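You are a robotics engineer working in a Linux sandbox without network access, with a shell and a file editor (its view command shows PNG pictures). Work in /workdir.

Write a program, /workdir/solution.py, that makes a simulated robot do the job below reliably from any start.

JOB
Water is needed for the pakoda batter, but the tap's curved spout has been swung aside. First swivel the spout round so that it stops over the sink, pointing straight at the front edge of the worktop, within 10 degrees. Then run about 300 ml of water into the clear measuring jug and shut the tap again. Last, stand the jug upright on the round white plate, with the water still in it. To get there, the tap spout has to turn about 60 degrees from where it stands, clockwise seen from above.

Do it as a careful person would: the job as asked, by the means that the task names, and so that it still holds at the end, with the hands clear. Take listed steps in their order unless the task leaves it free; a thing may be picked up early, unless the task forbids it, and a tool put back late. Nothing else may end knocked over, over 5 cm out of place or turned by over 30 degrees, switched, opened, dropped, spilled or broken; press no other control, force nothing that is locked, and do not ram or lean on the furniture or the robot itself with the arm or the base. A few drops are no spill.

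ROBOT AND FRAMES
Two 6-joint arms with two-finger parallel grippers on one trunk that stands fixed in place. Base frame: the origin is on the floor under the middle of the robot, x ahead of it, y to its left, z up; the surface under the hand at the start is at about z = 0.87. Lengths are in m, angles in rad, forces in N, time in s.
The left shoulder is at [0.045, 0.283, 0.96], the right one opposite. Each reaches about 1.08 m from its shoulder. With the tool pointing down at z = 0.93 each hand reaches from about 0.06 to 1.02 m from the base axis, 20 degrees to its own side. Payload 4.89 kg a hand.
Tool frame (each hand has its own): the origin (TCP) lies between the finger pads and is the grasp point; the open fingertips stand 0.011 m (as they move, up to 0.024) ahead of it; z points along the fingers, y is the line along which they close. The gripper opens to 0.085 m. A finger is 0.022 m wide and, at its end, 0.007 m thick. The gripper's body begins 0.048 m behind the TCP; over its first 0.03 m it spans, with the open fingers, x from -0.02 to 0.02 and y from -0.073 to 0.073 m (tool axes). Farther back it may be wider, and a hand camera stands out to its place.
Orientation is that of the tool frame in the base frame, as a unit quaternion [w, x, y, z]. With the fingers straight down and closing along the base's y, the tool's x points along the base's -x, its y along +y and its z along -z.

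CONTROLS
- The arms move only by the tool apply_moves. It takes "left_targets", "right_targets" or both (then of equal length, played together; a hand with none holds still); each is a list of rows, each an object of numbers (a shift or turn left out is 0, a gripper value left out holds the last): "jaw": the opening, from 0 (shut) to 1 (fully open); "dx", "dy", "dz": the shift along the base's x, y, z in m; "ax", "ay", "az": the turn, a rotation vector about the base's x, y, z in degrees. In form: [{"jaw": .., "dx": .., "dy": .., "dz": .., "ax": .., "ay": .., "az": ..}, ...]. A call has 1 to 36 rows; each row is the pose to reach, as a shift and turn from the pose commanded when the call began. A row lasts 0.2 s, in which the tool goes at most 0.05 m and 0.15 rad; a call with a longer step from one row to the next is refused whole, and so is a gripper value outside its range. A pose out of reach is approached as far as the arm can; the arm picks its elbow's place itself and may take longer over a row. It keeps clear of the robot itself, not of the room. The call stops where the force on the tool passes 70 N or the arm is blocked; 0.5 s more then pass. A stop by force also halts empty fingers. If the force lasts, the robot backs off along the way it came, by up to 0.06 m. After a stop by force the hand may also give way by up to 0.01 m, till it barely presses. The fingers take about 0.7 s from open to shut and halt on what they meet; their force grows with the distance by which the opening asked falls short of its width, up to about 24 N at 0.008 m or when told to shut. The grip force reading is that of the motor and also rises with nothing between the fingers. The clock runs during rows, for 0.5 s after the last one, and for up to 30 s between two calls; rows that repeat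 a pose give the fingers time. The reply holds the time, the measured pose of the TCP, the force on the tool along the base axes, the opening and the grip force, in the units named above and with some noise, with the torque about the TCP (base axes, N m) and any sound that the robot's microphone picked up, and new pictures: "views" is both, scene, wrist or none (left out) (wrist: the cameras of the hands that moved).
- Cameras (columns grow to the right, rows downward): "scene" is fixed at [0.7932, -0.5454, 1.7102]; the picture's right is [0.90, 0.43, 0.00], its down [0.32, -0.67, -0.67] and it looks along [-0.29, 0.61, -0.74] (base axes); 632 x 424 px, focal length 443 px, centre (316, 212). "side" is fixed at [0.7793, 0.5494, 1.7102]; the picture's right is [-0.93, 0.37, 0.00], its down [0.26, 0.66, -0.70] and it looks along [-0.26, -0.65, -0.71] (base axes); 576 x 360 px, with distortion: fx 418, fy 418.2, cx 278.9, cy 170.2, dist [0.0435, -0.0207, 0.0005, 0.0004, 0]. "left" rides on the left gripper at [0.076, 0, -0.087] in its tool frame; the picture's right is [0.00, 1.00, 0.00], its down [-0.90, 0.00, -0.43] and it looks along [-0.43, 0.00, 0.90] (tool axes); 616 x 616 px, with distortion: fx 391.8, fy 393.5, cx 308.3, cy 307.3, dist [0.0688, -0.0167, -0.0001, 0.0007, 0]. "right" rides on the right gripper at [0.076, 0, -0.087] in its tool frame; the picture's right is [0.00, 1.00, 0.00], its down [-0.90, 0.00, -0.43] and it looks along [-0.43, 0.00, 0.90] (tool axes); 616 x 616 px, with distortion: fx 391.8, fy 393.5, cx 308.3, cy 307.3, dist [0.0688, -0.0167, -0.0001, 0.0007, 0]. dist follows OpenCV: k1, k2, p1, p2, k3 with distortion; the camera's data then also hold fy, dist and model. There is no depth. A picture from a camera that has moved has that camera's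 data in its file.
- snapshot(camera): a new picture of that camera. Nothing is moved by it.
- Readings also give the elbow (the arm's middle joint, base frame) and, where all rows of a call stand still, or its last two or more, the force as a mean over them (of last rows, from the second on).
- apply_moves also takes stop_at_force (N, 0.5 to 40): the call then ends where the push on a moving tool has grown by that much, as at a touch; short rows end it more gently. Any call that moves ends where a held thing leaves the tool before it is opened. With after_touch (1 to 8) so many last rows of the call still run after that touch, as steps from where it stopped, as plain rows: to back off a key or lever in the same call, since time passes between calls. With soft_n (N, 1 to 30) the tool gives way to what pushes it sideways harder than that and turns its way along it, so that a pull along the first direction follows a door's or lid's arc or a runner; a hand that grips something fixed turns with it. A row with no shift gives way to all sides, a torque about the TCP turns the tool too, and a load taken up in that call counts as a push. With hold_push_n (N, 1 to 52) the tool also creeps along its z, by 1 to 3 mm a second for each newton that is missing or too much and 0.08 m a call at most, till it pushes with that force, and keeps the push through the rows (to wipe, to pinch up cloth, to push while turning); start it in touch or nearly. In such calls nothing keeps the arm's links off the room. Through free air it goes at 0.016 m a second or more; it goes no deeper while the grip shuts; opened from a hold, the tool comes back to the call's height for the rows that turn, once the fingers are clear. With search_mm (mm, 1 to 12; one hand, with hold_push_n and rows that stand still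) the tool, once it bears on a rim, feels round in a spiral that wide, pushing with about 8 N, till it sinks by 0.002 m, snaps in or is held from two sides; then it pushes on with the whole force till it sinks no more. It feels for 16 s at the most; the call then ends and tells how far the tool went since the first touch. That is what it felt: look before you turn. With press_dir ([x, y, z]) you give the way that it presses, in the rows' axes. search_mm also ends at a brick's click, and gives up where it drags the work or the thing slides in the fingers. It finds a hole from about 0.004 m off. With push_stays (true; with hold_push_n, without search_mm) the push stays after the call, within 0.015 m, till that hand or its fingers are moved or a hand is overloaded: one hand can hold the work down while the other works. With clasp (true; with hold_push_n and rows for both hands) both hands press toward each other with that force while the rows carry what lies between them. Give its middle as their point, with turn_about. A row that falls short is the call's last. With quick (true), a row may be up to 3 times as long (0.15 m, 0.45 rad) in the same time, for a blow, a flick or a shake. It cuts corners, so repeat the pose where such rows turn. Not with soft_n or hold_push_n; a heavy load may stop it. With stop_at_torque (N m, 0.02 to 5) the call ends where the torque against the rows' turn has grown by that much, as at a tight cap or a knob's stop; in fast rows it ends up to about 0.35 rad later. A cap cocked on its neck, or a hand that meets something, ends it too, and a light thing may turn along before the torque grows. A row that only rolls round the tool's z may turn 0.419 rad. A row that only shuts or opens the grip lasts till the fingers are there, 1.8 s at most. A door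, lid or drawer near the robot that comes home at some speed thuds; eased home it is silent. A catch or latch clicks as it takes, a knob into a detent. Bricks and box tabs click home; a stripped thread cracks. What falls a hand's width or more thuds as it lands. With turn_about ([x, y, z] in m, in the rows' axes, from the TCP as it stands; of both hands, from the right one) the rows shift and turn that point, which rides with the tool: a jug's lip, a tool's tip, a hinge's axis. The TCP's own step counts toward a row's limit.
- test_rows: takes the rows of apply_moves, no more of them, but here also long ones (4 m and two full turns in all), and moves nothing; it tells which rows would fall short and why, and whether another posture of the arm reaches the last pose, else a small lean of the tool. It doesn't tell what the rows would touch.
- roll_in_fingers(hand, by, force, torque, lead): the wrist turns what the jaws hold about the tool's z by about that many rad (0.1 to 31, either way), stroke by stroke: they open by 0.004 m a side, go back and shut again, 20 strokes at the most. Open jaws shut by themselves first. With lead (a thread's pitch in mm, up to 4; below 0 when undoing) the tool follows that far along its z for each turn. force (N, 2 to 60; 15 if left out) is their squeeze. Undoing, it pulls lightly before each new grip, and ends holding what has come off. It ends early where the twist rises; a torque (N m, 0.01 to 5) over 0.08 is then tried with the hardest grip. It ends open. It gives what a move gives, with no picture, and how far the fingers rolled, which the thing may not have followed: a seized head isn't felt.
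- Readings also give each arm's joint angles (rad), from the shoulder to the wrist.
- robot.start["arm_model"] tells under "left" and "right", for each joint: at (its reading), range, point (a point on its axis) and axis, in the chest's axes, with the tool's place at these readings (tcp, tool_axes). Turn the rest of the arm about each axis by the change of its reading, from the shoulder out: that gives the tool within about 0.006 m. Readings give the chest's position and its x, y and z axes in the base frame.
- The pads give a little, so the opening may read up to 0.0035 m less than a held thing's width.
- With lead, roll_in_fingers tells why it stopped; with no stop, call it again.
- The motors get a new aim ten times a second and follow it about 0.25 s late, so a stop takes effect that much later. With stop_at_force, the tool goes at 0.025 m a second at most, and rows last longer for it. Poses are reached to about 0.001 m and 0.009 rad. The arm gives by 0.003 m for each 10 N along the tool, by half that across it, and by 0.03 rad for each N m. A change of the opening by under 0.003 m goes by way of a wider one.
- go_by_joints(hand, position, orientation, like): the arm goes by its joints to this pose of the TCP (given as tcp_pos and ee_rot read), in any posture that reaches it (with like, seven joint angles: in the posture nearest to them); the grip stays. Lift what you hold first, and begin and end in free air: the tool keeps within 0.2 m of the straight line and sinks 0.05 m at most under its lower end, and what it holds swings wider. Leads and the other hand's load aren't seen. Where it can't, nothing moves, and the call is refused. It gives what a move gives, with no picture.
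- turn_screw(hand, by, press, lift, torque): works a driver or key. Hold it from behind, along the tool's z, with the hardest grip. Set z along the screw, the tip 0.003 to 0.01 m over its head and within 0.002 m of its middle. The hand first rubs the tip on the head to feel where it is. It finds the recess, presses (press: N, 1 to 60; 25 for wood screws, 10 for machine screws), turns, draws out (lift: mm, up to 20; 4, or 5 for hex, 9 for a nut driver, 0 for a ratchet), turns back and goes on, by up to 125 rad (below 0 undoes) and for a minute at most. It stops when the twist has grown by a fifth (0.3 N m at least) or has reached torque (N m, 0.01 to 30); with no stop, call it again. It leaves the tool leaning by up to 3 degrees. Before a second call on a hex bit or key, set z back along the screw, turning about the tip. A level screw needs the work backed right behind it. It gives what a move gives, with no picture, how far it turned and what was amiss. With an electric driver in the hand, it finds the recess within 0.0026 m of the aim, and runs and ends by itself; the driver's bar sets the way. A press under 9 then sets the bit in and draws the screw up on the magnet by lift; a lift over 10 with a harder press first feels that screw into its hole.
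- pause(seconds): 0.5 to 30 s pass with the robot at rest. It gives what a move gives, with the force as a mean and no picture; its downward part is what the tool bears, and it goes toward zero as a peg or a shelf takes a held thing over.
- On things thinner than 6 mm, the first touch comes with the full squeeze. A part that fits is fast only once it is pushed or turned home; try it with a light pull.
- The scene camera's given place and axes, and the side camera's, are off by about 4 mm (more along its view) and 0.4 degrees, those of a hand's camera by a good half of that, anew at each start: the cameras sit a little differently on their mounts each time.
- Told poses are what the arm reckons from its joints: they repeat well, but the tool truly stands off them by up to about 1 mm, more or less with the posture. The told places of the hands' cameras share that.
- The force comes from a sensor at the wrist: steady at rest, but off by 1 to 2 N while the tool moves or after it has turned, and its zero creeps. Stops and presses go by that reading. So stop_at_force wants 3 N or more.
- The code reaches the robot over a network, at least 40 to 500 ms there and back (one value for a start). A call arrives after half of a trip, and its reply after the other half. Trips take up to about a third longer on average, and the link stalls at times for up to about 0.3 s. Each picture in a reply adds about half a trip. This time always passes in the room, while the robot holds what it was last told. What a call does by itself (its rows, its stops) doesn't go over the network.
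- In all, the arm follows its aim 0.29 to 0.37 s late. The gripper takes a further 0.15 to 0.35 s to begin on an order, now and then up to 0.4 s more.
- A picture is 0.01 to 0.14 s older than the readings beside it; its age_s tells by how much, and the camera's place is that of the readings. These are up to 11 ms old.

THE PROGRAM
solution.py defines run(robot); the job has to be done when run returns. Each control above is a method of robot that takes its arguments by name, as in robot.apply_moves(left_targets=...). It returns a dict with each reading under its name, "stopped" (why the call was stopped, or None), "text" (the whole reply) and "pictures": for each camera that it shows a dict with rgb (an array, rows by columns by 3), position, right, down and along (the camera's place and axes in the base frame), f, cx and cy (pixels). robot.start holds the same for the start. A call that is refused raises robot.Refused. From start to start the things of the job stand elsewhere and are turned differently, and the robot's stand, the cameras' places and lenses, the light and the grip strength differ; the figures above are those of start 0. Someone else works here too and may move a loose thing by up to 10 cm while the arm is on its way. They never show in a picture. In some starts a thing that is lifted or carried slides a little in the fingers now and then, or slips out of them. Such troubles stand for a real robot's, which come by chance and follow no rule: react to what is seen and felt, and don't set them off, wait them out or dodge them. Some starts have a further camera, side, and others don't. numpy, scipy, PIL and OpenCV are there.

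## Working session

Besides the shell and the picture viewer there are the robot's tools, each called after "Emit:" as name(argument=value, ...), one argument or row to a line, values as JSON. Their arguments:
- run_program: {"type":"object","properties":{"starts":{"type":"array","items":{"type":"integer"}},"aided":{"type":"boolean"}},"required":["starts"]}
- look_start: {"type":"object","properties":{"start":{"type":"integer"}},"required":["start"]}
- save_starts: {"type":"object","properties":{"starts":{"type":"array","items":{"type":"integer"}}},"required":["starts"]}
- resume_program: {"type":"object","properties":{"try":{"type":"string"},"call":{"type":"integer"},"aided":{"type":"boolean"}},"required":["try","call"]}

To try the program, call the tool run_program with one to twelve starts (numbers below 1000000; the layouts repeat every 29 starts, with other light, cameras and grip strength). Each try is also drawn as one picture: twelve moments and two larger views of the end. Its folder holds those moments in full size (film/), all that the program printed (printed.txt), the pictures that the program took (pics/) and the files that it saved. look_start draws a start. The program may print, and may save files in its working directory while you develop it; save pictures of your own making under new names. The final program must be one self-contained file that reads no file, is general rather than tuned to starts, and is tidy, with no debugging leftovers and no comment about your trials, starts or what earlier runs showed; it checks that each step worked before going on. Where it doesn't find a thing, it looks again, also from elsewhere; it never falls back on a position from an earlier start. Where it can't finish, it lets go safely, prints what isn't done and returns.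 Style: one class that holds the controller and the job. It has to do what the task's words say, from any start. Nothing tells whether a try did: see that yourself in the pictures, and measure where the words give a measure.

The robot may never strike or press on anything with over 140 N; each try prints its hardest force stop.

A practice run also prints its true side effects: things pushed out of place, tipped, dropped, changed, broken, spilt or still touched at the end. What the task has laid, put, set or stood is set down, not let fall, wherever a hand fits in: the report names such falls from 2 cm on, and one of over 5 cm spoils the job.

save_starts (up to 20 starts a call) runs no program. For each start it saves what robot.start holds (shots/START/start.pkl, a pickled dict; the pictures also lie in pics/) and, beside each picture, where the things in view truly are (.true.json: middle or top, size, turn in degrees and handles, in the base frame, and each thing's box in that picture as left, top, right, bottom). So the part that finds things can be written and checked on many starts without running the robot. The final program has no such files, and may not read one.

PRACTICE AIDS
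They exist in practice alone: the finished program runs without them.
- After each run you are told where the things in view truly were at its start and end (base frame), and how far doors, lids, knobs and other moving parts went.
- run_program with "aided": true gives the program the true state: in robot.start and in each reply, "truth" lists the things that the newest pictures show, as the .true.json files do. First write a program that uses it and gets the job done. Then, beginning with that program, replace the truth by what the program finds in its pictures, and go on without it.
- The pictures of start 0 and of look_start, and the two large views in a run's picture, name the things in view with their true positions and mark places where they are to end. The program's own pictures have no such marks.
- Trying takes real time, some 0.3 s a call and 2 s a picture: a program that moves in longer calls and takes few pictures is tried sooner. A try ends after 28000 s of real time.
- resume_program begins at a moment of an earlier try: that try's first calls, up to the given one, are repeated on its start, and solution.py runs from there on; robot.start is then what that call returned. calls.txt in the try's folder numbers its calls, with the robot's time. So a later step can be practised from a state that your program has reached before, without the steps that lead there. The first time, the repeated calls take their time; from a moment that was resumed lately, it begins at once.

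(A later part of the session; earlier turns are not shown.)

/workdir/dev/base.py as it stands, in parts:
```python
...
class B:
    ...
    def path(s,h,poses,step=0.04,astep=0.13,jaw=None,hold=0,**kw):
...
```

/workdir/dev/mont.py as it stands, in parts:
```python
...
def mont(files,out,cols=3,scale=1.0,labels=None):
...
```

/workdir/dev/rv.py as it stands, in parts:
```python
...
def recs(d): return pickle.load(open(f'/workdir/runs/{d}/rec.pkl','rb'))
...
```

```bash
cd /workdir && ls -la . dev runs && cat dev/base.py && cat dev/e5.py && cat dev/e6.py
```

```text
.:
total 19176
drwxr-xr-x  7 agent agent    4096 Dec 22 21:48 .
drwxr-xr-x 22 root  root     4096 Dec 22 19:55 ..
drwxr-xr-x  2 agent agent    4096 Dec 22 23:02 dev
-rw-r--r--  1 agent agent 4207244 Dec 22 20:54 m0.png
-rw-r--r--  1 agent agent 4033634 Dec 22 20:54 m1.png
-rw-r--r--  1 agent agent 4875318 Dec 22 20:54 m2.png
drwxr-xr-x  2 agent agent    4096 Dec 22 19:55 pics
drwxr-xr-x 18 agent agent    4096 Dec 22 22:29 runs
drwxr-xr-x 31 agent agent    4096 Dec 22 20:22 shots
-rw-r--r--  1 agent agent    5260 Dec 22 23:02 solution.py
drwxr-xr-x  3 agent agent    4096 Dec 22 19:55 start0
-rw-r--r--  1 agent agent     744 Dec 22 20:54 tab.py
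-rw-r--r--  1 agent agent 4364534 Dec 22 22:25 v.png
-rw-r--r--  1 agent agent 2102002 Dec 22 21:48 v2.png

dev:
total 72
drwxr-xr-x 2 agent agent 4096 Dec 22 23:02 .
drwxr-xr-x 7 agent agent 4096 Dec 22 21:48 ..
-rw-r--r-- 1 agent agent 4230 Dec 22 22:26 base.py
-rw-r--r-- 1 agent agent 1949 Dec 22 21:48 cam.py
-rw-r--r-- 1 agent agent    1 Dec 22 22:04 count
-rw-r--r-- 1 agent agent  739 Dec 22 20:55 e1.py
-rw-r--r-- 1 agent agent 1289 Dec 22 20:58 e2.py
-rw-r--r-- 1 agent agent 4914 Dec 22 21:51 e3.py
-rw-r--r-- 1 agent agent 3962 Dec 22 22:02 e4.py
-rw-r--r-- 1 agent agent 6322 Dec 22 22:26 e5.py
-rw-r--r-- 1 agent agent 1030 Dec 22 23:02 e6.py
-rw-r--r-- 1 agent agent  852 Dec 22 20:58 mont.py
-rw-r--r-- 1 agent agent  446 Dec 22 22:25 rv.py
-rw-r--r-- 1 agent agent  578 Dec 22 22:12 truth.py
-rw-r--r-- 1 agent agent  843 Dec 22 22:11 unwrap.py

runs:
total 72
drwxr-xr-x 18 agent agent 4096 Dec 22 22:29 .
drwxr-xr-x  7 agent agent 4096 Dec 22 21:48 ..
drwxr-xr-x  4 agent agent 4096 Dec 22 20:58 003_start0
drwxr-xr-x  4 agent agent 4096 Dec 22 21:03 004_start0
drwxr-xr-x  4 agent agent 4096 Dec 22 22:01 005_start0
drwxr-xr-x  4 agent agent 4096 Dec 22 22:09 006_start0
drwxr-xr-x  4 agent agent 4096 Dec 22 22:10 006_start29
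drwxr-xr-x  4 agent agent 4096 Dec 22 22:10 006_start58
drwxr-xr-x  4 agent agent 4096 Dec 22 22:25 007_start2
drwxr-xr-x  4 agent agent 4096 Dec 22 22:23 007_start6
drwxr-xr-x  4 agent agent 4096 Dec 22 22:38 008_start1
drwxr-xr-x  4 agent agent 4096 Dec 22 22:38 008_start10
drwxr-xr-x  4 agent agent 4096 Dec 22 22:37 008_start3
drwxr-xr-x  4 agent agent 4096 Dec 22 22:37 008_start4
drwxr-xr-x  4 agent agent 4096 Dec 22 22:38 008_start5
drwxr-xr-x  4 agent agent 4096 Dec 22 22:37 008_start7
drwxr-xr-x  4 agent agent 4096 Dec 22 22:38 008_start8
drwxr-xr-x  4 agent agent 4096 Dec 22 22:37 008_start9
import numpy as np, cv2, pickle, json
from scipy.spatial.transform import Rotation as Rot

def quat2R(q): return Rot.from_quat([q[1],q[2],q[3],q[0]]).as_matrix()
def R2quat(R):
    q=Rot.from_matrix(R).as_quat(); return [float(q[3]),float(q[0]),float(q[1]),float(q[2])]
def unit(v): v=np.asarray(v,float); return v/np.linalg.norm(v)
def frame(z,x):
    z=unit(z); x=np.asarray(x,float); x=unit(x-z*(x@z)); return np.column_stack([x,np.cross(z,x),z])
def Rz(d): return Rot.from_euler('z',d,degrees=True).as_matrix()
def Ry(d): return Rot.from_euler('y',d,degrees=True).as_matrix()
def Rx(d): return Rot.from_euler('x',d,degrees=True).as_matrix()
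DOWN=np.diag([-1.,1,-1])
CAMP=np.array([0.076,0,-0.087]); CAMA=unit([-0.431,0,0.902])
def look_pose(eye,target,xhint):
    a=unit(np.array(target)-eye); u=np.asarray(xhint,float); u=unit(u-a*(u@a))
    z=0.902*a+0.431*u; x=-0.431*a+0.902*u
    R=frame(z,x); return np.array(eye)-R@CAMP,R
class B:
    def __init__(s,robot):
        s.r=robot; s.last=robot.start; s.cmd={}
        for h in('left','right'): s.sync(h)
    def pose(s,h): return np.array(s.last[h+'_tcp_pos']),quat2R(s.last[h+'_ee_rot'])
    def sync(s,h): s.cmd[h]=s.pose(h)
    def path(s,h,poses,step=0.04,astep=0.13,jaw=None,hold=0,**kw):
        p0,R0=s.cmd[h]; pts=[]
        for p,R in poses:
            p=np.asarray(p,float); R=R0 if R is None else R
            rv=Rot.from_matrix(R@R0.T).as_rotvec()
            n=max(1,int(np.ceil(max(np.linalg.norm(p-p0)/step,np.linalg.norm(rv)/astep))))
            for i in range(1,n+1): pts.append((p0+(p-p0)*i/n,Rot.from_rotvec(rv*i/n).as_matrix()@R0))
            p0,R0=p,R
        pts+= [pts[-1]]*hold
        while pts:
            chunk,pts=pts[:36],pts[36:]
            pb,Rb=s.cmd[h]; rows=[]
            for p,R in chunk:
                rv=Rot.from_matrix(R@Rb.T).as_rotvec(degrees=True); d=p-pb
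                row=dict(dx=d[0],dy=d[1],dz=d[2],ax=rv[0],ay=rv[1],az=rv[2])
                if jaw is not None: row['jaw']=jaw
                rows.append({k:float(v) for k,v in row.items()})
            s.last=s.r.apply_moves(**{h+'_targets':rows},**kw)
            s.cmd[h]=chunk[-1]
            if s.last['stopped']:
                print('STOP',s.last['stopped'][:100]); s.sync(h); break
        e=np.linalg.norm(s.pose(h)[0]-s.cmd[h][0])
        if e>0.006 and "reach" in s.last["text"]: print("short",e,[l for l in s.last["text"].split("\n") if "reach" in l]); s.sync(h)
        return s.last
    def go(s,h,p,R=None,**kw): return s.path(h,[(p,R)],**kw)
    def joints(s,h,p,R,like=None):
        kw={} if like is None else dict(like=[float(a) for a in like])
        s.last=s.r.go_by_joints(hand=h,position=[float(a) for a in p],orientation=R2quat(R),**kw); s.cmd[h]=(np.array(p,float),R); return s.last
    def jaw(s,h,v,n=1): return s.path(h,[s.cmd[h]],jaw=v,hold=n-1)
    def snap(s,c):
        s.last=s.r.snapshot(camera=c); return s.last['pictures'][c]

class Arm:
    IDX=[0,1,3,4,5,6]
    def __init__(s,model,chest):
        s.at=np.array(model['at'])[s.IDX]; s.rng=np.array(model['range'])[s.IDX]
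        s.pt=np.array(model['point'])[s.IDX]+chest; s.ax=np.array(model['axis'])[s.IDX]
        s.ax/=np.linalg.norm(s.ax,axis=1)[:,None]
        s.tcp=np.array(model['tcp'])+chest; s.R0=Rot.from_matrix(np.array(model['tool_axes']).T).as_matrix()
    def fk(s,q):
        R=np.eye(3); t=np.zeros(3); P=[];A=[]
        for i in range(6):
            p=R@s.pt[i]+t; a=R@s.ax[i]; P.append(p); A.append(a)
            Ri=Rot.from_rotvec(a*(q[i]-s.at[i])).as_matrix()
            R=Ri@R; t=Ri@(t-p)+p
        return R@s.tcp+t,R@s.R0,np.array(P),np.array(A)
    def ik(s,p,R,q,it=30):
        q=np.array(q,float)
        for _ in range(it):
            pp,RR,P,A=s.fk(q)
            e=np.r_[p-pp,0.3*Rot.from_matrix(R@RR.T).as_rotvec()]
            if np.linalg.norm(e)<1e-4: break
            J=np.vstack([np.cross(A,pp-P).T,0.3*A.T])
            dq=np.linalg.solve(J.T@J+1e-4*np.eye(6),J.T@e)
            dq*=min(1,0.4/np.abs(dq).max())
            q=np.clip(q+dq,s.rng[:,0],s.rng[:,1])
        return q,np.linalg.norm(e)

def aim(yaw,pitch):
    """tool pointing along heading yaw, pitched down; camera below/behind"""
    return Rz(yaw)@Ry(pitch-90)@DOWN
def wrap(a): return (a+180)%360-180
def thing(r,n):
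    for t in r['truth']:
        if t['name']==n and 'centre' in t: return t
def jugpose(t):
    h=Rz(t['yaw'])[:,0]; return np.array(t['centre'])*[1,1,0]-0.0135*h+[0,0,t['foot_top_z'][0]],t['yaw']
def reach(h,p,R):
    base=np.array([0.06,0.42 if h=='left' else -0.42,0.96]); w=p-0.242*R[:,2]-base
    rho=np.hypot(w[0],w[1]); off=np.arcsin(0.1333/rho)*(1 if h=='left' else -1); az=np.arctan2(w[1],w[0])+off
    e=np.array([np.cos(az),np.sin(az),0]); n=np.array([-e[1],e[0],0]); l=unit(np.cross(R[:,2],n))
    w1=w-0.0997*l
    return 0.817-np.hypot(w1@e,w1[2])
def run(robot):
    np.set_printoptions(precision=4,suppress=True)
    b=B(robot); UP=np.array([0,0,1.]); rec=[]
    P=np.array(thing(robot.start,'tap spout')['pivot'])*[1,1,0]+[0,0,0.87]
    def snap(tag,*cams):
        tr=[]
        for c in cams:
            r=robot.snapshot(camera=c); tr+=r['truth']
            rec.append(dict(tag=tag,cam=c,pic=r['pictures'][c],truth=r['truth'],last={k:v for k,v in b.last.items() if k not in('pictures','truth')}))
        return dict(truth=tr)
    def log(tag,*cams):
        h='left'; l=b.last; f=l.get(h+'_mean force',l[h+'_ft_force']); w=l[h+'_gripper_width']; ff=l[h+'_finger_force']; p,R=b.pose(h); tm=l['time_s']
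        r=snap(tag,*cams); j=thing(r,'measuring jug')
        print(tag,tm,'Fz',f[2],'w',w,ff,'jug',*((np.round(jugpose(j)[0],3),j['yaw'],j['tilt'],np.round(R.T@(jugpose(j)[0]-p),3)) if j else ()))
        return r
    LP=look_pose(P+[-0.52,0.25,0.38],P+[-0.12,-0.03,0.12],[-1,0,-1])
    RP=look_pose(np.array([0.36,-0.52,1.27]),[0.62,-0.17,0.9],[0,0,-1])
    b.go('left',*LP); b.go('right',*RP); snap('survey','left','right')
    tip=lambda a:P+Rz(a)@[-0.19,0,0.238]
    R=aim(40,32)
    b.go('right',tip(60)-0.12*R[:,2],R); snap('spout near','right')
    b.go('right',tip(60)-0.004*R[:,2],R)
    b.jaw('right',0.026/0.085)
    b.path('right',[(tip(a)-0.004*aim(20+a/3,32)[:,2],aim(20+a/3,32)) for a in list(range(55,-1,-5))+[-0.7]])
    b.jaw('right',1.0)
    R=b.cmd['right'][1]; b.go('right',tip(0)-0.12*R[:,2]); snap('spout done','right','left')
    b.go('right',*RP)
    r=log('before left','right','scene'); J,th=jugpose(thing(r,'measuring jug'))
    def plan(J,th):
        best=None
        for pit in (90,80,70,60,50):
            for g in range(60,230,5):
                if abs(wrap(2*(g-th)))/2<52: continue
                for side in (1,-1):
                    psi=wrap(g+90*side)
                    if not -140<=psi<=60: continue
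                    R=Rz(g)@Ry(4)@aim(90*side,pit); p=J+Rz(g)@[0.057,0,0.185]
                    m=reach('left',p,R)
                    if m>0.02:
                        sc=min(m,0.05)*1000-abs(psi+40)*0.1+min(abs(wrap(2*(g-th)))/2,75)*0.3
                        if best is None or sc>best[0]: best=(sc,g,side,pit)
            if best: return best[1:]
    def G(J,g,back=0):
        R=Rz(g)@Ry(4)@aim(90*side,PIT)
        return J+Rz(g)@[0.057,0,0.145-np.interp(PIT,[55,70,90],[0.016,0.02,0.022])]+back*UP,R
    b.path('left',[(P+[-0.42,-0.05,0.33],aim(-30,70)),look_pose(J+[-0.19,0.14,0.36],J+0.07*UP,[0,0,-1])])
    r=log('jug look','left'); J,th=jugpose(thing(r,'measuring jug'))
    for k in range(3):
        gam,side,PIT=plan(J,th); print('plan',gam,side,PIT)
        b.path('left',[G(J,gam,0.07)],jaw=0.45)
        r=log('near','left','right'); J2,th=jugpose(thing(r,'measuring jug'))
        if np.linalg.norm(J2-J)<0.003: break
        print('MOVED',J2-J); J=J2
    b.path('left',[G(J,gam)],step=0.02); log('down','left')
    b.jaw('left',0.0,2); log('gripped','left')
    b.path('left',[G(J+0.03*UP,gam)],step=0.015,hold=3); log('lifted','left')
    g2=190 if side>0 else 140
    U=P+[-0.19,0,-0.145]+Rz(g2)@[0.022,0,0]
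    E=P+[-0.28,-0.06,0.03]
    b.path('left',[G(E,g2)],step=0.03,hold=3); log('entry','left')
    b.path('left',[G(E-0.175*UP,g2),G(U,g2)],step=0.03,hold=3); log('low','left','scene')
    piv=P+[0,-0.065,0.052]; R0=aim(33,22 if P[1]>0.23 and P[0]>0.93 else 30)
    def Lv(a,back=0):
        Q=Ry(-a); pin=Q@UP; z=R0[:,2]; y=unit(np.cross(pin,z)); R=np.column_stack([np.cross(y,z),y,z])
        return piv+0.085*pin-(0.010+back)*z,R
    b.path('right',[(Lv(0,0.25)[0]+0.05*UP,R0),Lv(0,0.12)],jaw=0.55); snap('lever far','right')
    b.path('right',[Lv(0,0.05)]); snap('lever near','right')
    b.path('right',[Lv(0)])
    b.jaw('right',0.018/0.085,2); f0=np.array(b.last['right_mean force']); print('lever cage',b.last['right_gripper_width'],f0)
    X=np.array([1.,0,0]); p0=Lv(0)[0]; Y=Lv(0)[1][:,1]
    b.path('right',[(p0-0.012*Y,None)],step=0.001,stop_at_force=4); sh=(b.pose('right')[0]-p0)@Y
    print('touch',sh,(b.cmd['right'][0]-p0)@Y,b.last['right_ft_force']-f0)
    def wt(s=0.5):
        r=robot.pause(seconds=s); b.last=r; return -r['left_mean force'][2]/9.81*1000
    w0=wt(1); log('empty','left')
    def Lw(a,off):
        p,R=Lv(a); return p+off*R[:,1],R
    for n in (14,11):
        t0=b.last['time_s']
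        b.path('right',[Lw(a,sh+0.006) for a in [7.5,15,22.5]+[30]*n]+[Lw(a,sh) for a in [22.5,15,7.5,0,-1.2,-1.2,-1.2]],step=0.05,astep=0.149)
        t1=b.last['time_s']; f=b.last['right_mean force']-f0
        w=wt(1)-w0; r=log('burst','left'); t=thing(r,'tap lever'); print('BURST',n,round(t1-t0,1),'weight',round(w),f,t and t['now'])
    b.path('right',[Lw(-1.2,sh+0.003)])
    b.jaw('right',0.55); b.path('right',[Lv(0,0.1)]); r=snap('lever done','right'); print('lever',thing(r,'tap lever')['now'])
    b.path('right',[(Lv(0,0.25)[0]+0.05*UP,R0),RP])
    b.path('left',[G(E-0.175*UP,g2),G(E+0.01*UP,g2)],step=0.02,hold=3); r=log('up','left','right')
    pl=lambda r:np.array([t for t in r['truth'] if t['name']=='side plate' and 'top' in t][0]['top'])
    T=pl(r)
    b.path('left',[G(T+0.03*UP,g2)],step=0.025,hold=3); r=log('over plate','left','right','scene')
    if np.linalg.norm(pl(r)-T)>0.003: print('PLATE MOVED',pl(r)-T); T=pl(r); b.path('left',[G(T+0.03*UP,g2)],step=0.025,hold=3)
    b.path('left',[G(T-0.005*UP,g2)],stop_at_force=6); log('set','left')
    b.jaw('left',0.45); b.path('left',[G(T,g2,0.12)]); r=log('end','left','right')
    b.path('left',[(T+[0,0.25,0.3],None)])
    p,R=look_pose(T+[-0.1,-0.22,0.17],T+[0,0,0.05],[0,0,-1]); b.go('right',p,R); snap('level','right')
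    pickle.dump(rec,open('rec.pkl','wb'))

def thing(r,n):
    for t in r['truth']:
        if t['name']==n and 'centre' in t: return t
def run(robot):
    np.set_printoptions(precision=4,suppress=True)
    b=B(robot); UP=np.array([0,0,1.])
    P=np.array([0.86,0.205,0.87])
    piv=P+[0,-0.065,0.052]; R0=aim(33,30)
    def Lv(a,back=0,off=0,rigid=False):
        Q=Ry(-a); pin=Q@UP; z=R0[:,2]; y=unit(np.cross(pin,z)); R=np.column_stack([np.cross(y,z),y,z])
        return piv+0.085*pin-(0.010+back)*z+off*y,R
    def st(tag):
        l=b.last; r=robot.snapshot(camera='right'); print(tag,'lever',thing(r,'tap lever')['now'],'F',l['right_mean force'],'w',l['right_gripper_width'],l['right_finger_force'],'err',(b.pose('right')[0]-b.cmd['right'][0])*1000)
    b.path('right',[Lv(0)],hold=3); st('start')
    for a in (5,10,20,10,5,0,-2,-4,-6,-8,-10,-12,-3,0):
        b.path('right',[Lv(a)],hold=3); st(a)
    b.jaw('right',0.0,3); st('clamped')
    for a in (5,10,20,10,5,0,-2,-4,-6,-2):
        b.path('right',[Lv(a)],hold=3); st(a)
    b.jaw('right',0.5,3); st('open')
```

```bash
cd /workdir && cat dev/cam.py dev/truth.py dev/unwrap.py dev/rv.py dev/mont.py; cat shots/0/pics/*scene.true.json | head -120
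```

```text
import numpy as np, cv2, json
def load(f):
    d=json.load(open(f.replace('.png','.json'))); d['rgb']=cv2.imread(f)[...,::-1].copy(); return d
class Cam:
    def __init__(s,p):
        if isinstance(p,str): p=load(p)
        s.rgb=p['rgb']; s.o=np.array(p['position'],float); s.R=np.array([p['right'],p['down'],p['along']],float)
        s.f=np.array([p['f'],p.get('fy',p['f'])]); s.c=np.array([p['cx'],p['cy']]); s.k=np.array(p.get('dist',np.zeros(5)),float)
    def proj(s,P):
        q=(np.asarray(P,float)-s.o)@s.R.T; x=q[...,0]/q[...,2]; y=q[...,1]/q[...,2]; r=x*x+y*y; k=s.k
        g=1+k[0]*r+k[1]*r*r+k[4]*r**3
        return np.stack([x*g+2*k[2]*x*y+k[3]*(r+2*x*x), y*g+k[2]*(r+2*y*y)+2*k[3]*x*y],-1)*s.f+s.c
    def ray(s,uv):
        K=np.array([[s.f[0],0,s.c[0]],[0,s.f[1],s.c[1]],[0,0,1]])
        n=cv2.undistortPoints(np.array(uv,float).reshape(-1,1,2),K,s.k).reshape(-1,2)
        d=np.c_[n,np.ones(len(n))]@s.R; return d/np.linalg.norm(d,axis=1)[:,None]
    def onz(s,uv,z):
        d=s.ray(uv); return s.o+d*((z-s.o[2])/d[:,2])[:,None]
    def onplane(s,uv,p,n):
        d=s.ray(uv); return s.o+d*(((np.array(p)-s.o)@n)/(d@n))[:,None]
    def ortho(s,o,ex,ey,w,h,res):
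        u,v=np.meshgrid(np.arange(w),np.arange(h)); P=np.array(o)+res*(u[...,None]*np.array(ex)+v[...,None]*np.array(ey))
        m=s.proj(P).astype(np.float32); return cv2.remap(s.rgb,m[...,0],m[...,1],cv2.INTER_CUBIC)[...,::-1].copy()
def grid(im,x0,y0,res,sx,sy,step=0.02):
    h,w=im.shape[:2]
    for u in range(w):
        x=x0+sx*u*res
        if abs(x/step-round(x/step))<0.5*res/step-1e-9 or abs(x/step-round(x/step))<1e-6:
            im[::4,u]=(0,255,0); cv2.putText(im,f'{x:.2f}',(u+2,h-5),0,0.35,(0,255,255),1)
    for v in range(h):
        y=y0+sy*v*res
        if abs(y/step-round(y/step))<0.5*res/step-1e-9 or abs(y/step-round(y/step))<1e-6:
            im[v,::4]=(0,255,0); cv2.putText(im,f'{y:.2f}',(2,v-2),0,0.35,(0,255,255),1)
    return im
import pickle, json, glob, numpy as np
def truth(s):
    T={}
    for f in glob.glob(f'/workdir/shots/{s}/pics/*.true.json'):
        for t in json.load(open(f))['things']:
            if 'centre' in t or t['name'] not in T: T[t['name']]=t
    j=T['measuring jug']; y=np.radians(j['yaw']); p=T['side plate']
    return dict(tap=np.array(T['tap spout']['pivot'][:2]),jug=np.array(j['centre'][:2])-0.0135*np.array([np.cos(y),np.sin(y)]),handle=j['yaw'],plate=np.array(p.get('centre',p.get('top'))[:2]))
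def start(s): return pickle.load(open(f'/workdir/shots/{s}/start.pkl','rb'))
import sys; sys.path.insert(0,'dev')
from cam import *; from mont import mont
def unwrap(C,J,a0,a1,z1=0.08,res=0.0002,inner=0.0,n=500):
    a,z=np.meshgrid(np.radians(np.linspace(a0,a1,n)),np.arange(z1,-0.005,-res)); r=0.050+0.0095*z/0.145-inner
    P=np.array(J)+np.stack([r*np.cos(a),r*np.sin(a),z],-1); m=C.proj(P).astype(np.float32)
    im=cv2.remap(C.rgb,m[...,0],m[...,1],cv2.INTER_CUBIC)[...,::-1].astype(np.float32)
    g=im[:,n//5:-n//5].mean(2); lo,hi=np.percentile(g,[2,98]); im=np.clip((im-lo)/(hi-lo)*200+30,0,255).astype(np.uint8).copy()
    for k in range(0,int(z1*100)+1):
        v=int((z1-k*0.01)/res); im[v,:20]=(0,0,255); im[v,-20:]=(0,0,255); cv2.putText(im,str(k*10),(22,v+4),0,0.4,(0,0,255),1)
    return im
def axis(c,yaw,z): return np.array([c[0]-0.0135*np.cos(np.radians(yaw)),c[1]-0.0135*np.sin(np.radians(yaw)),z])
import sys,pickle; sys.path.insert(0,'/workdir/dev')
from mont import mont
def recs(d): return pickle.load(open(f'/workdir/runs/{d}/rec.pkl','rb'))
if __name__=='__main__':
    R=recs(sys.argv[1]); tags=sys.argv[4:]
    R=[r for r in R if not tags or r['tag'] in tags or r['tag']+':'+r['cam'] in tags]
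    mont([r['pic']['rgb'][...,::-1].copy() for r in R],'/workdir/v.png',int(sys.argv[2]),float(sys.argv[3]),[r['tag']+':'+r['cam'] for r in R])
import sys, cv2, numpy as np
def mont(files,out,cols=3,scale=1.0,labels=None):
    ims=[cv2.imread(f) if isinstance(f,str) else f for f in files]
    ims=[cv2.resize(i,None,fx=scale,fy=scale,interpolation=cv2.INTER_AREA if scale<1 else cv2.INTER_CUBIC) for i in ims]
    H=max(i.shape[0] for i in ims); W=max(i.shape[1] for i in ims); o=[]
    for k,(f,i) in enumerate(zip(files,ims)):
        c=np.zeros((H,W,3),np.uint8); c[:i.shape[0],:i.shape[1]]=i
        l=labels[k] if labels else ('/'.join(f.split('/')[-3::2]) if isinstance(f,str) else str(k))
        cv2.putText(c,l,(5,15),0,0.5,(0,0,255),1); o.append(c)
    while len(o)%cols: o.append(np.zeros_like(o[0]))
    cv2.imwrite(out,np.vstack([np.hstack(o[i:i+cols]) for i in range(0,len(o),cols)]))
if __name__=='__main__':
    mont(sys.argv[4:],sys.argv[1],int(sys.argv[2]),float(sys.argv[3]))
{"time_s": 0.0, "things": [{"name": "tap spout", "centre": [0.871, 0.138, 1.142], "handles": [[0.815, 0.041, 1.106]], "moves": "turns", "axis": [0.0, 0.0, 1.0], "pivot": [0.91, 0.205, 0.962], "now": 60.0, "shut_open": [0.0, 60.0], "box": [457, 141, 552, 237]}, {"name": "measuring jug", "centre": [0.7, -0.144, 0.942], "size": [0.173, 0.12, 0.145], "yaw": -113.0, "tilt": 0, "foot_top_z": [0.87, 1.015], "handles": [[0.668, -0.218, 0.95]], "box": [327, 272, 407, 363]}, {"name": "side plate", "top": [0.459, -0.161, 0.876], "size": [0.117, 0.117], "yaw": 0.0}, {"name": "side plate", "centre": [0.459, -0.161, 0.88], "size": [0.2, 0.197, 0.02], "yaw": 0.0, "tilt": 0, "foot_top_z": [0.87, 0.89], "box": [204, 260, 299, 343]}]}
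```

Emit:
resume_program(
  try="008_start3",
  call=38,
  aided=true,
)

```text
start 3: the program ran to its end; ended at 98 s after 54 calls; force stops 0; side effects: jug is still touched; picture: runs/009_start3/film.png
truly, at the start (base frame, m): tap spout middle [0.821, 0.138, 1.142], turned to 60.0 degrees (shut 0.0, open 60.0); measuring jug middle [0.691, -0.183, 0.942], turned 153.0 degrees; side plate top [0.423, -0.151, 0.876], turned 87.0 degrees; side plate middle [0.423, -0.151, 0.88], turned 87.0 degrees; lid middle [0.84, -0.15, 1.109], turned -90.0 degrees; bottle of washing-up liquid middle [0.84, -0.15, 0.994], turned -90.0 degrees
truly, at the end (base frame, m): tap spout middle [0.782, 0.205, 1.142], turned to 0.3 degrees (shut 0.0, open 60.0); measuring jug middle [0.637, 0.217, 0.796], turned -168.0 degrees; side plate top [0.423, -0.151, 0.876], turned 87.0 degrees; tap lever middle [0.86, 0.146, 0.942], turned to 0.0 degrees (shut 0.0, open 40.0); plug middle [0.854, 0.395, 0.886], turned -90.0 degrees; bottle of washing-up liquid middle [0.84, -0.15, 0.994], turned -90.0 degrees; lid middle [0.84, -0.15, 1.109], turned -90.0 degrees; sponge middle [0.75, 0.55, 0.886]; used bowl middle [0.51, 0.68, 0.904], turned -90.0 degrees; side plate middle [0.423, -0.151, 0.88], turned 87.0 degrees
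truly, parts that move: tap spout turns from 0 (shut) to 60 (open) degrees: 60 at the start, 0.3 to 60 on the way, 0.3 at the end; tap lever turns from 0 (shut) to 40 (open) degrees: 0 at the start, 0 to 20.1 on the way, 0 at the end
start lever 0.0 F [-0.79, 3.56, -0.91] w 0.0179 0.1 err [0.3631 0.2167 0.6   ]
5 lever 0.1 F [0.23, 2.86, -0.62] w 0.0182 1.1 err [0.8713 0.2167 0.9235]
10 lever 3.4 F [3.15, 1.07, 0.24] w 0.0186 2.5 err [ 1.4232 -0.9833 -0.1087]
20 lever 12.2 F [2.83, -2.86, 1.25] w 0.0198 3.7 err [ 1.9348 -2.6833  0.8261]
10 lever 11.2 F [-0.31, 3.83, -1.11] w 0.0179 0.0 err [ 0.6232  0.2167 -0.3087]
5 lever 10.2 F [-3.05, 5.23, -1.9] w 0.0186 1.7 err [-1.2287  1.3167  0.2235]
0 lever 6.3 F [-3.53, 6.55, -1.25] w 0.0186 2.1 err [-0.9369  2.1167  0.5   ]
-2 lever 4.7 F [-3.86, 7.38, 0.52] w 0.0194 2.8 err [-1.1034  2.1167  0.7518]
-4 lever 2.8 F [-4.11, 6.8, 0.18] w 0.0186 2.5 err [-0.9662  2.3167  1.0071]
-6 lever 1.3 F [-3.42, 7.93, -0.6] w 0.0194 2.5 err [-1.2218  2.6167  1.5656]
-8 lever -0.0 F [-5.74, 7.6, 0.76] w 0.0194 3.3 err [-1.7666  2.7167  1.7272]
-10 lever -0.0 F [-9.06, 9.08, 0.4] w 0.0205 4.6 err [-2.697   3.6167  1.3913]
-12 lever -0.0 F [-10.25, 10.81, 0.63] w 0.0209 6.0 err [-3.9094  4.8167  1.7575]
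-3 lever 1.9 F [-0.38, 8.03, -0.94] w 0.0182 1.0 err [0.1145 1.7167 0.1165]
0 lever 2.0 F [0.0, 3.9, -1.14] w 0.0179 0.2 err [ 0.5631  0.2167 -0.2   ]
clamped lever 2.0 F [-2.25, 6.39, -0.98] w 0.0118 25.6 err [-1.1369  2.7167 -0.3   ]
5 lever 5.3 F [2.25, 8.49, -0.7] w 0.0122 25.7 err [ 0.9713  2.2167 -0.4765]
10 lever 9.9 F [1.68, 7.03, -0.91] w 0.0122 25.6 err [ 0.9232  2.1167 -0.4087]
20 lever 20.1 F [1.25, 7.97, -0.84] w 0.0118 25.5 err [ 0.7348  1.7167 -0.3739]
10 lever 12.4 F [-9.89, 4.03, -0.86] w 0.011 25.6 err [-2.8768  1.5167 -1.0087]
5 lever 8.0 F [-11.4, 3.6, -1.01] w 0.011 26.1 err [-4.2287  1.5167 -1.0765]
0 lever 2.7 F [-11.04, 3.37, -0.81] w 0.011 26.0 err [-3.6369  1.6167 -0.5   ]
-2 lever 0.7 F [-10.74, 3.95, -0.8] w 0.011 25.9 err [-3.8034  1.7167 -0.2482]
-4 lever -0.0 F [-15.8, 2.37, -0.67] w 0.011 25.6 err [-5.4662  1.8167 -0.2929]
-6 lever -0.0 F [-25.84, -0.54, -0.88] w 0.011 25.4 err [-8.4218  1.8167 -0.0344]
-2 lever -0.0 F [-10.04, 4.22, -0.9] w 0.0118 26.1 err [-2.5034  1.8167 -0.4482]
open lever 0.0 F [-0.6, 3.52, -0.91] w 0.0429 0.0 err [-2.4034  1.9167 -0.5482]
```

```bash
cd /workdir && cat > /tmp/a.py <<'E'
import sys; sys.path.insert(0,'dev')
from rv import *
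ims=[];L=[]
for d in ['008_start1','008_start5','008_start9']:
    R=recs(d)
    for r in R:
        if r['tag']+':'+r['cam'] in('survey:left','survey:right','jug look:left'):
            ims.append(r['pic']['rgb'][...,::-1].copy()); L.append(d+r['tag']+':'+r['cam'])
mont(ims,'v.png',3,0.8,L)
E
python3 /tmp/a.py
```

```text
(no output)
```

View /workdir/v.png

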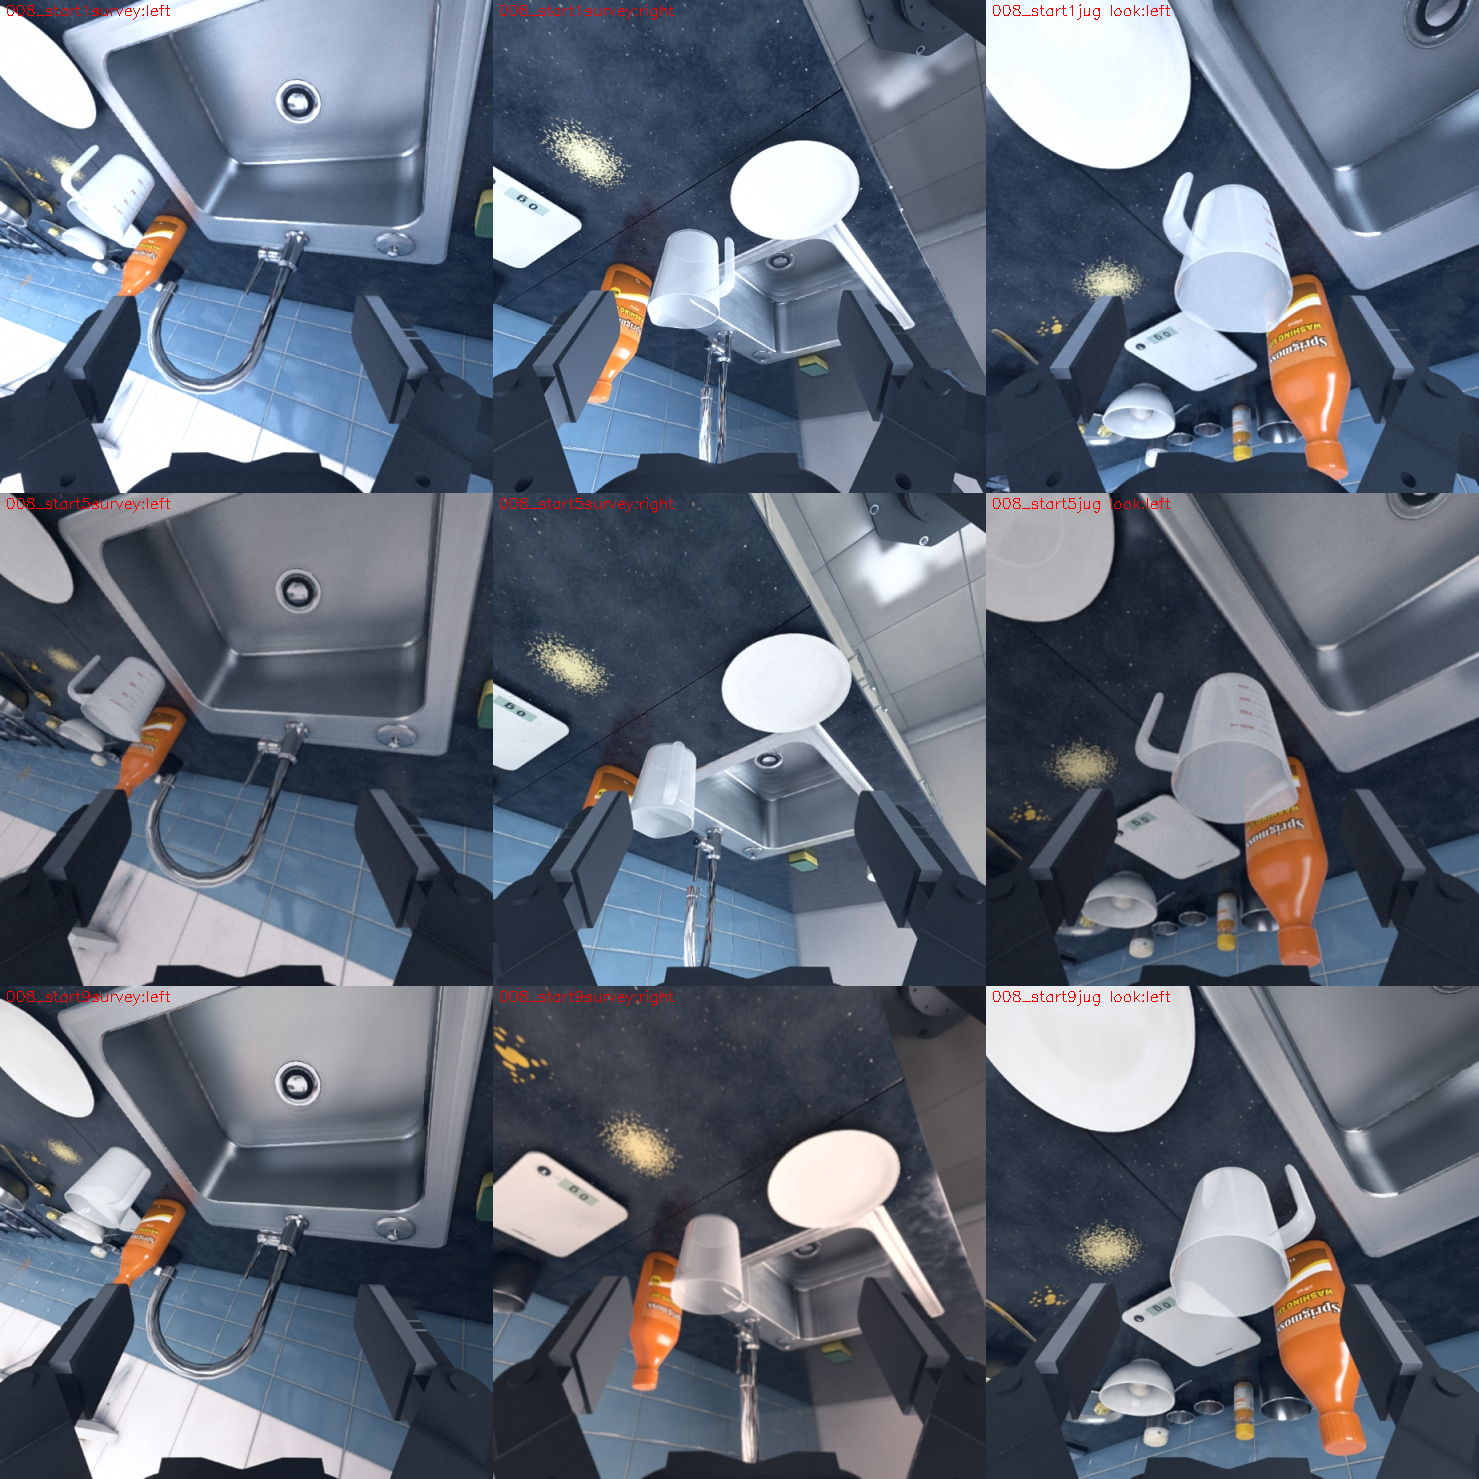

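```bash
cd /workdir && cat > /tmp/a.py <<'E'
import sys; sys.path.insert(0,'dev')
from rv import *
ims=[];L=[]
for d in ['007_start2','008_start8','008_start9']:
    R=recs(d); seen=set()
    for r in R[::-1]:
        k=r['tag']+':'+r['cam']
        if k in('near:left','lifted:left','burst:left','over plate:left') and k not in seen:
            seen.add(k); ims.append(r['pic']['rgb'][...,::-1].copy()); L.append(d+k)
mont(ims[::-1],'v.png',4,0.7,L[::-1])
E
python3 /tmp/a.py; cat runs/007_start2/printed.txt
```

```text
before left 24.9 Fz 1.2 w 0.0851 0.1 jug (array([ 0.7958, -0.1838,  0.87  ]), -102.0, 0, 'inhand', array([-0.1044, -0.2366,  0.6405]))
short 0.007084833910482521 time_s: 29.9
left_tcp_pos: [0.7002, -0.1104, 1.173]
left_ee_rot: [0.065, 0.315, 0.947, -0.021]
left_ft_force: [0.7, 0.1, 1.5]
left_ft_torque: [0.08, 0.13, -0.01]
left_gripper_width: 0.0851
left_finger_force: 0.1
left_joint angles: [0.525, 0.972, 0.0, 0.065, 1.171, 1.557, -0.115]
left_elbow: [0.3598, 0.238, 1.199]
left hand out of reach, approached as far as the arm can: row 14 (row 14: joint 3 at its end (1 is at the shoulder); short by 0.007 m and 0.017 rad)
right_tcp_pos: [0.4224, -0.4356, 1.2219]
right_ee_rot: [0.187, -0.439, 0.874, 0.095]
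right_ft_force: [1.3, -2.3, 0.5]
right_ft_torque: [0.29, 0.14, 0.12]
right_gripper_width: 0.0851
right_finger_force: 0.2
right_joint angles: [-0.74, -0.459, 0.0, 1.756, 1.248, 1.15, -1.681]
right_elbow: [-0.0741, -0.2879, 1.341]
left joints allow a turn about the tool's z of: [2.793, -3.142]
chest position: [0.0001, 0.0001, 0.9599]
chest axes: [[1.0, -0.0001, 0.0001], [0.0001, 1.0, 0.0], [-0.0001, 0.0, 1.0]]
jug look 29.9 Fz 1.5 w 0.0851 0.1 jug (array([ 0.7958, -0.1838,  0.87  ]), -102.0, 0, 'inhand', array([-0.0781, -0.0019,  0.3166]))
plan 185 1 70
near 32.8 Fz 1.1 w 0.0381 0.0 jug (array([ 0.7958, -0.1838,  0.87  ]), -102.0, 0, 'inhand', array([0.0673, 0.0434, 0.1875]))
down 35.4 Fz 1.0 w 0.0381 0.0 jug (array([ 0.7958, -0.1838,  0.87  ]), -102.0, 0, 'inhand', array([0.0438, 0.0479, 0.1219]))
gripped 37.7 Fz 1.47 w 0.0059 42.4 jug (array([ 0.7957, -0.188 ,  0.869 ]), -106.0, 1, 'inhand', array([0.04  , 0.0479, 0.1235]))
lifted 40.1 Fz -0.66 w 0.0059 43.2 jug (array([ 0.7947, -0.188 ,  0.899 ]), -106.0, 1, 'inhand', array([0.0399, 0.0471, 0.1231]))
entry 44.1 Fz -0.83 w 0.0052 42.0 jug (array([0.6803, 0.0853, 0.893 ]), -100.0, 5, 'inhand', array([0.0376, 0.0465, 0.1309]))
low 48.0 Fz -0.74 w 0.0048 41.1 jug (array([0.7501, 0.1393, 0.714 ]), -99.0, 7, 'inhand', array([0.0363, 0.0471, 0.1351]))
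lever grip 0.0118 [-0.5, -1.4, 0.1] [0.9519, 0.0849, 1.0123] [0.9527 0.0853 1.012 ]
empty 62.0 Fz -0.8 w 0.0048 41.4 jug (array([0.7501, 0.1393, 0.714 ]), -99.0, 7, 'inhand', array([0.0363, 0.0472, 0.1351]))
burst 15 6.3 weight 201 [-10.4, -2.1, 0.4]
burst 70.1 Fz -2.77 w 0.0048 41.6 jug (array([0.7491, 0.1383, 0.713 ]), -99.0, 7, 'inhand', array([0.0356, 0.0465, 0.1357]))
burst 12 5.8 weight 385 [-9.9, -1.4, 0.2]
burst 77.6 Fz -4.58 w 0.0048 42.2 jug (array([0.7491, 0.1383, 0.713 ]), -99.0, 7, 'inhand', array([0.0354, 0.047 , 0.1348]))
lever 2.4
up 92.3 Fz -4.78 w 0.0048 41.6 jug (array([0.6787, 0.0805, 0.89  ]), -93.0, 12, 'inhand', array([0.0366, 0.0435, 0.1437]))
over plate 97.7 Fz -5.01 w 0.0037 40.3 jug (array([ 0.5527, -0.2265,  0.881 ]), -93.0, 14, 'inhand', array([0.036 , 0.0463, 0.1497]))
STOP stopped in row 1 (left hand): the force on the tool changed by as much as was asked; the commanded p
set 101.0 Fz -4.9 w 0.0037 40.4 jug (array([ 0.5527, -0.2275,  0.867 ]), -93.0, 14, 'inhand', array([0.0355, 0.0458, 0.1504]))
end 104.8 Fz -0.4 w 0.0381 0.0 jug (array([ 0.5506, -0.2356,  0.874 ]), -97.0, 3, 'inhand', array([0.0605, 0.0364, 0.2439]))
```

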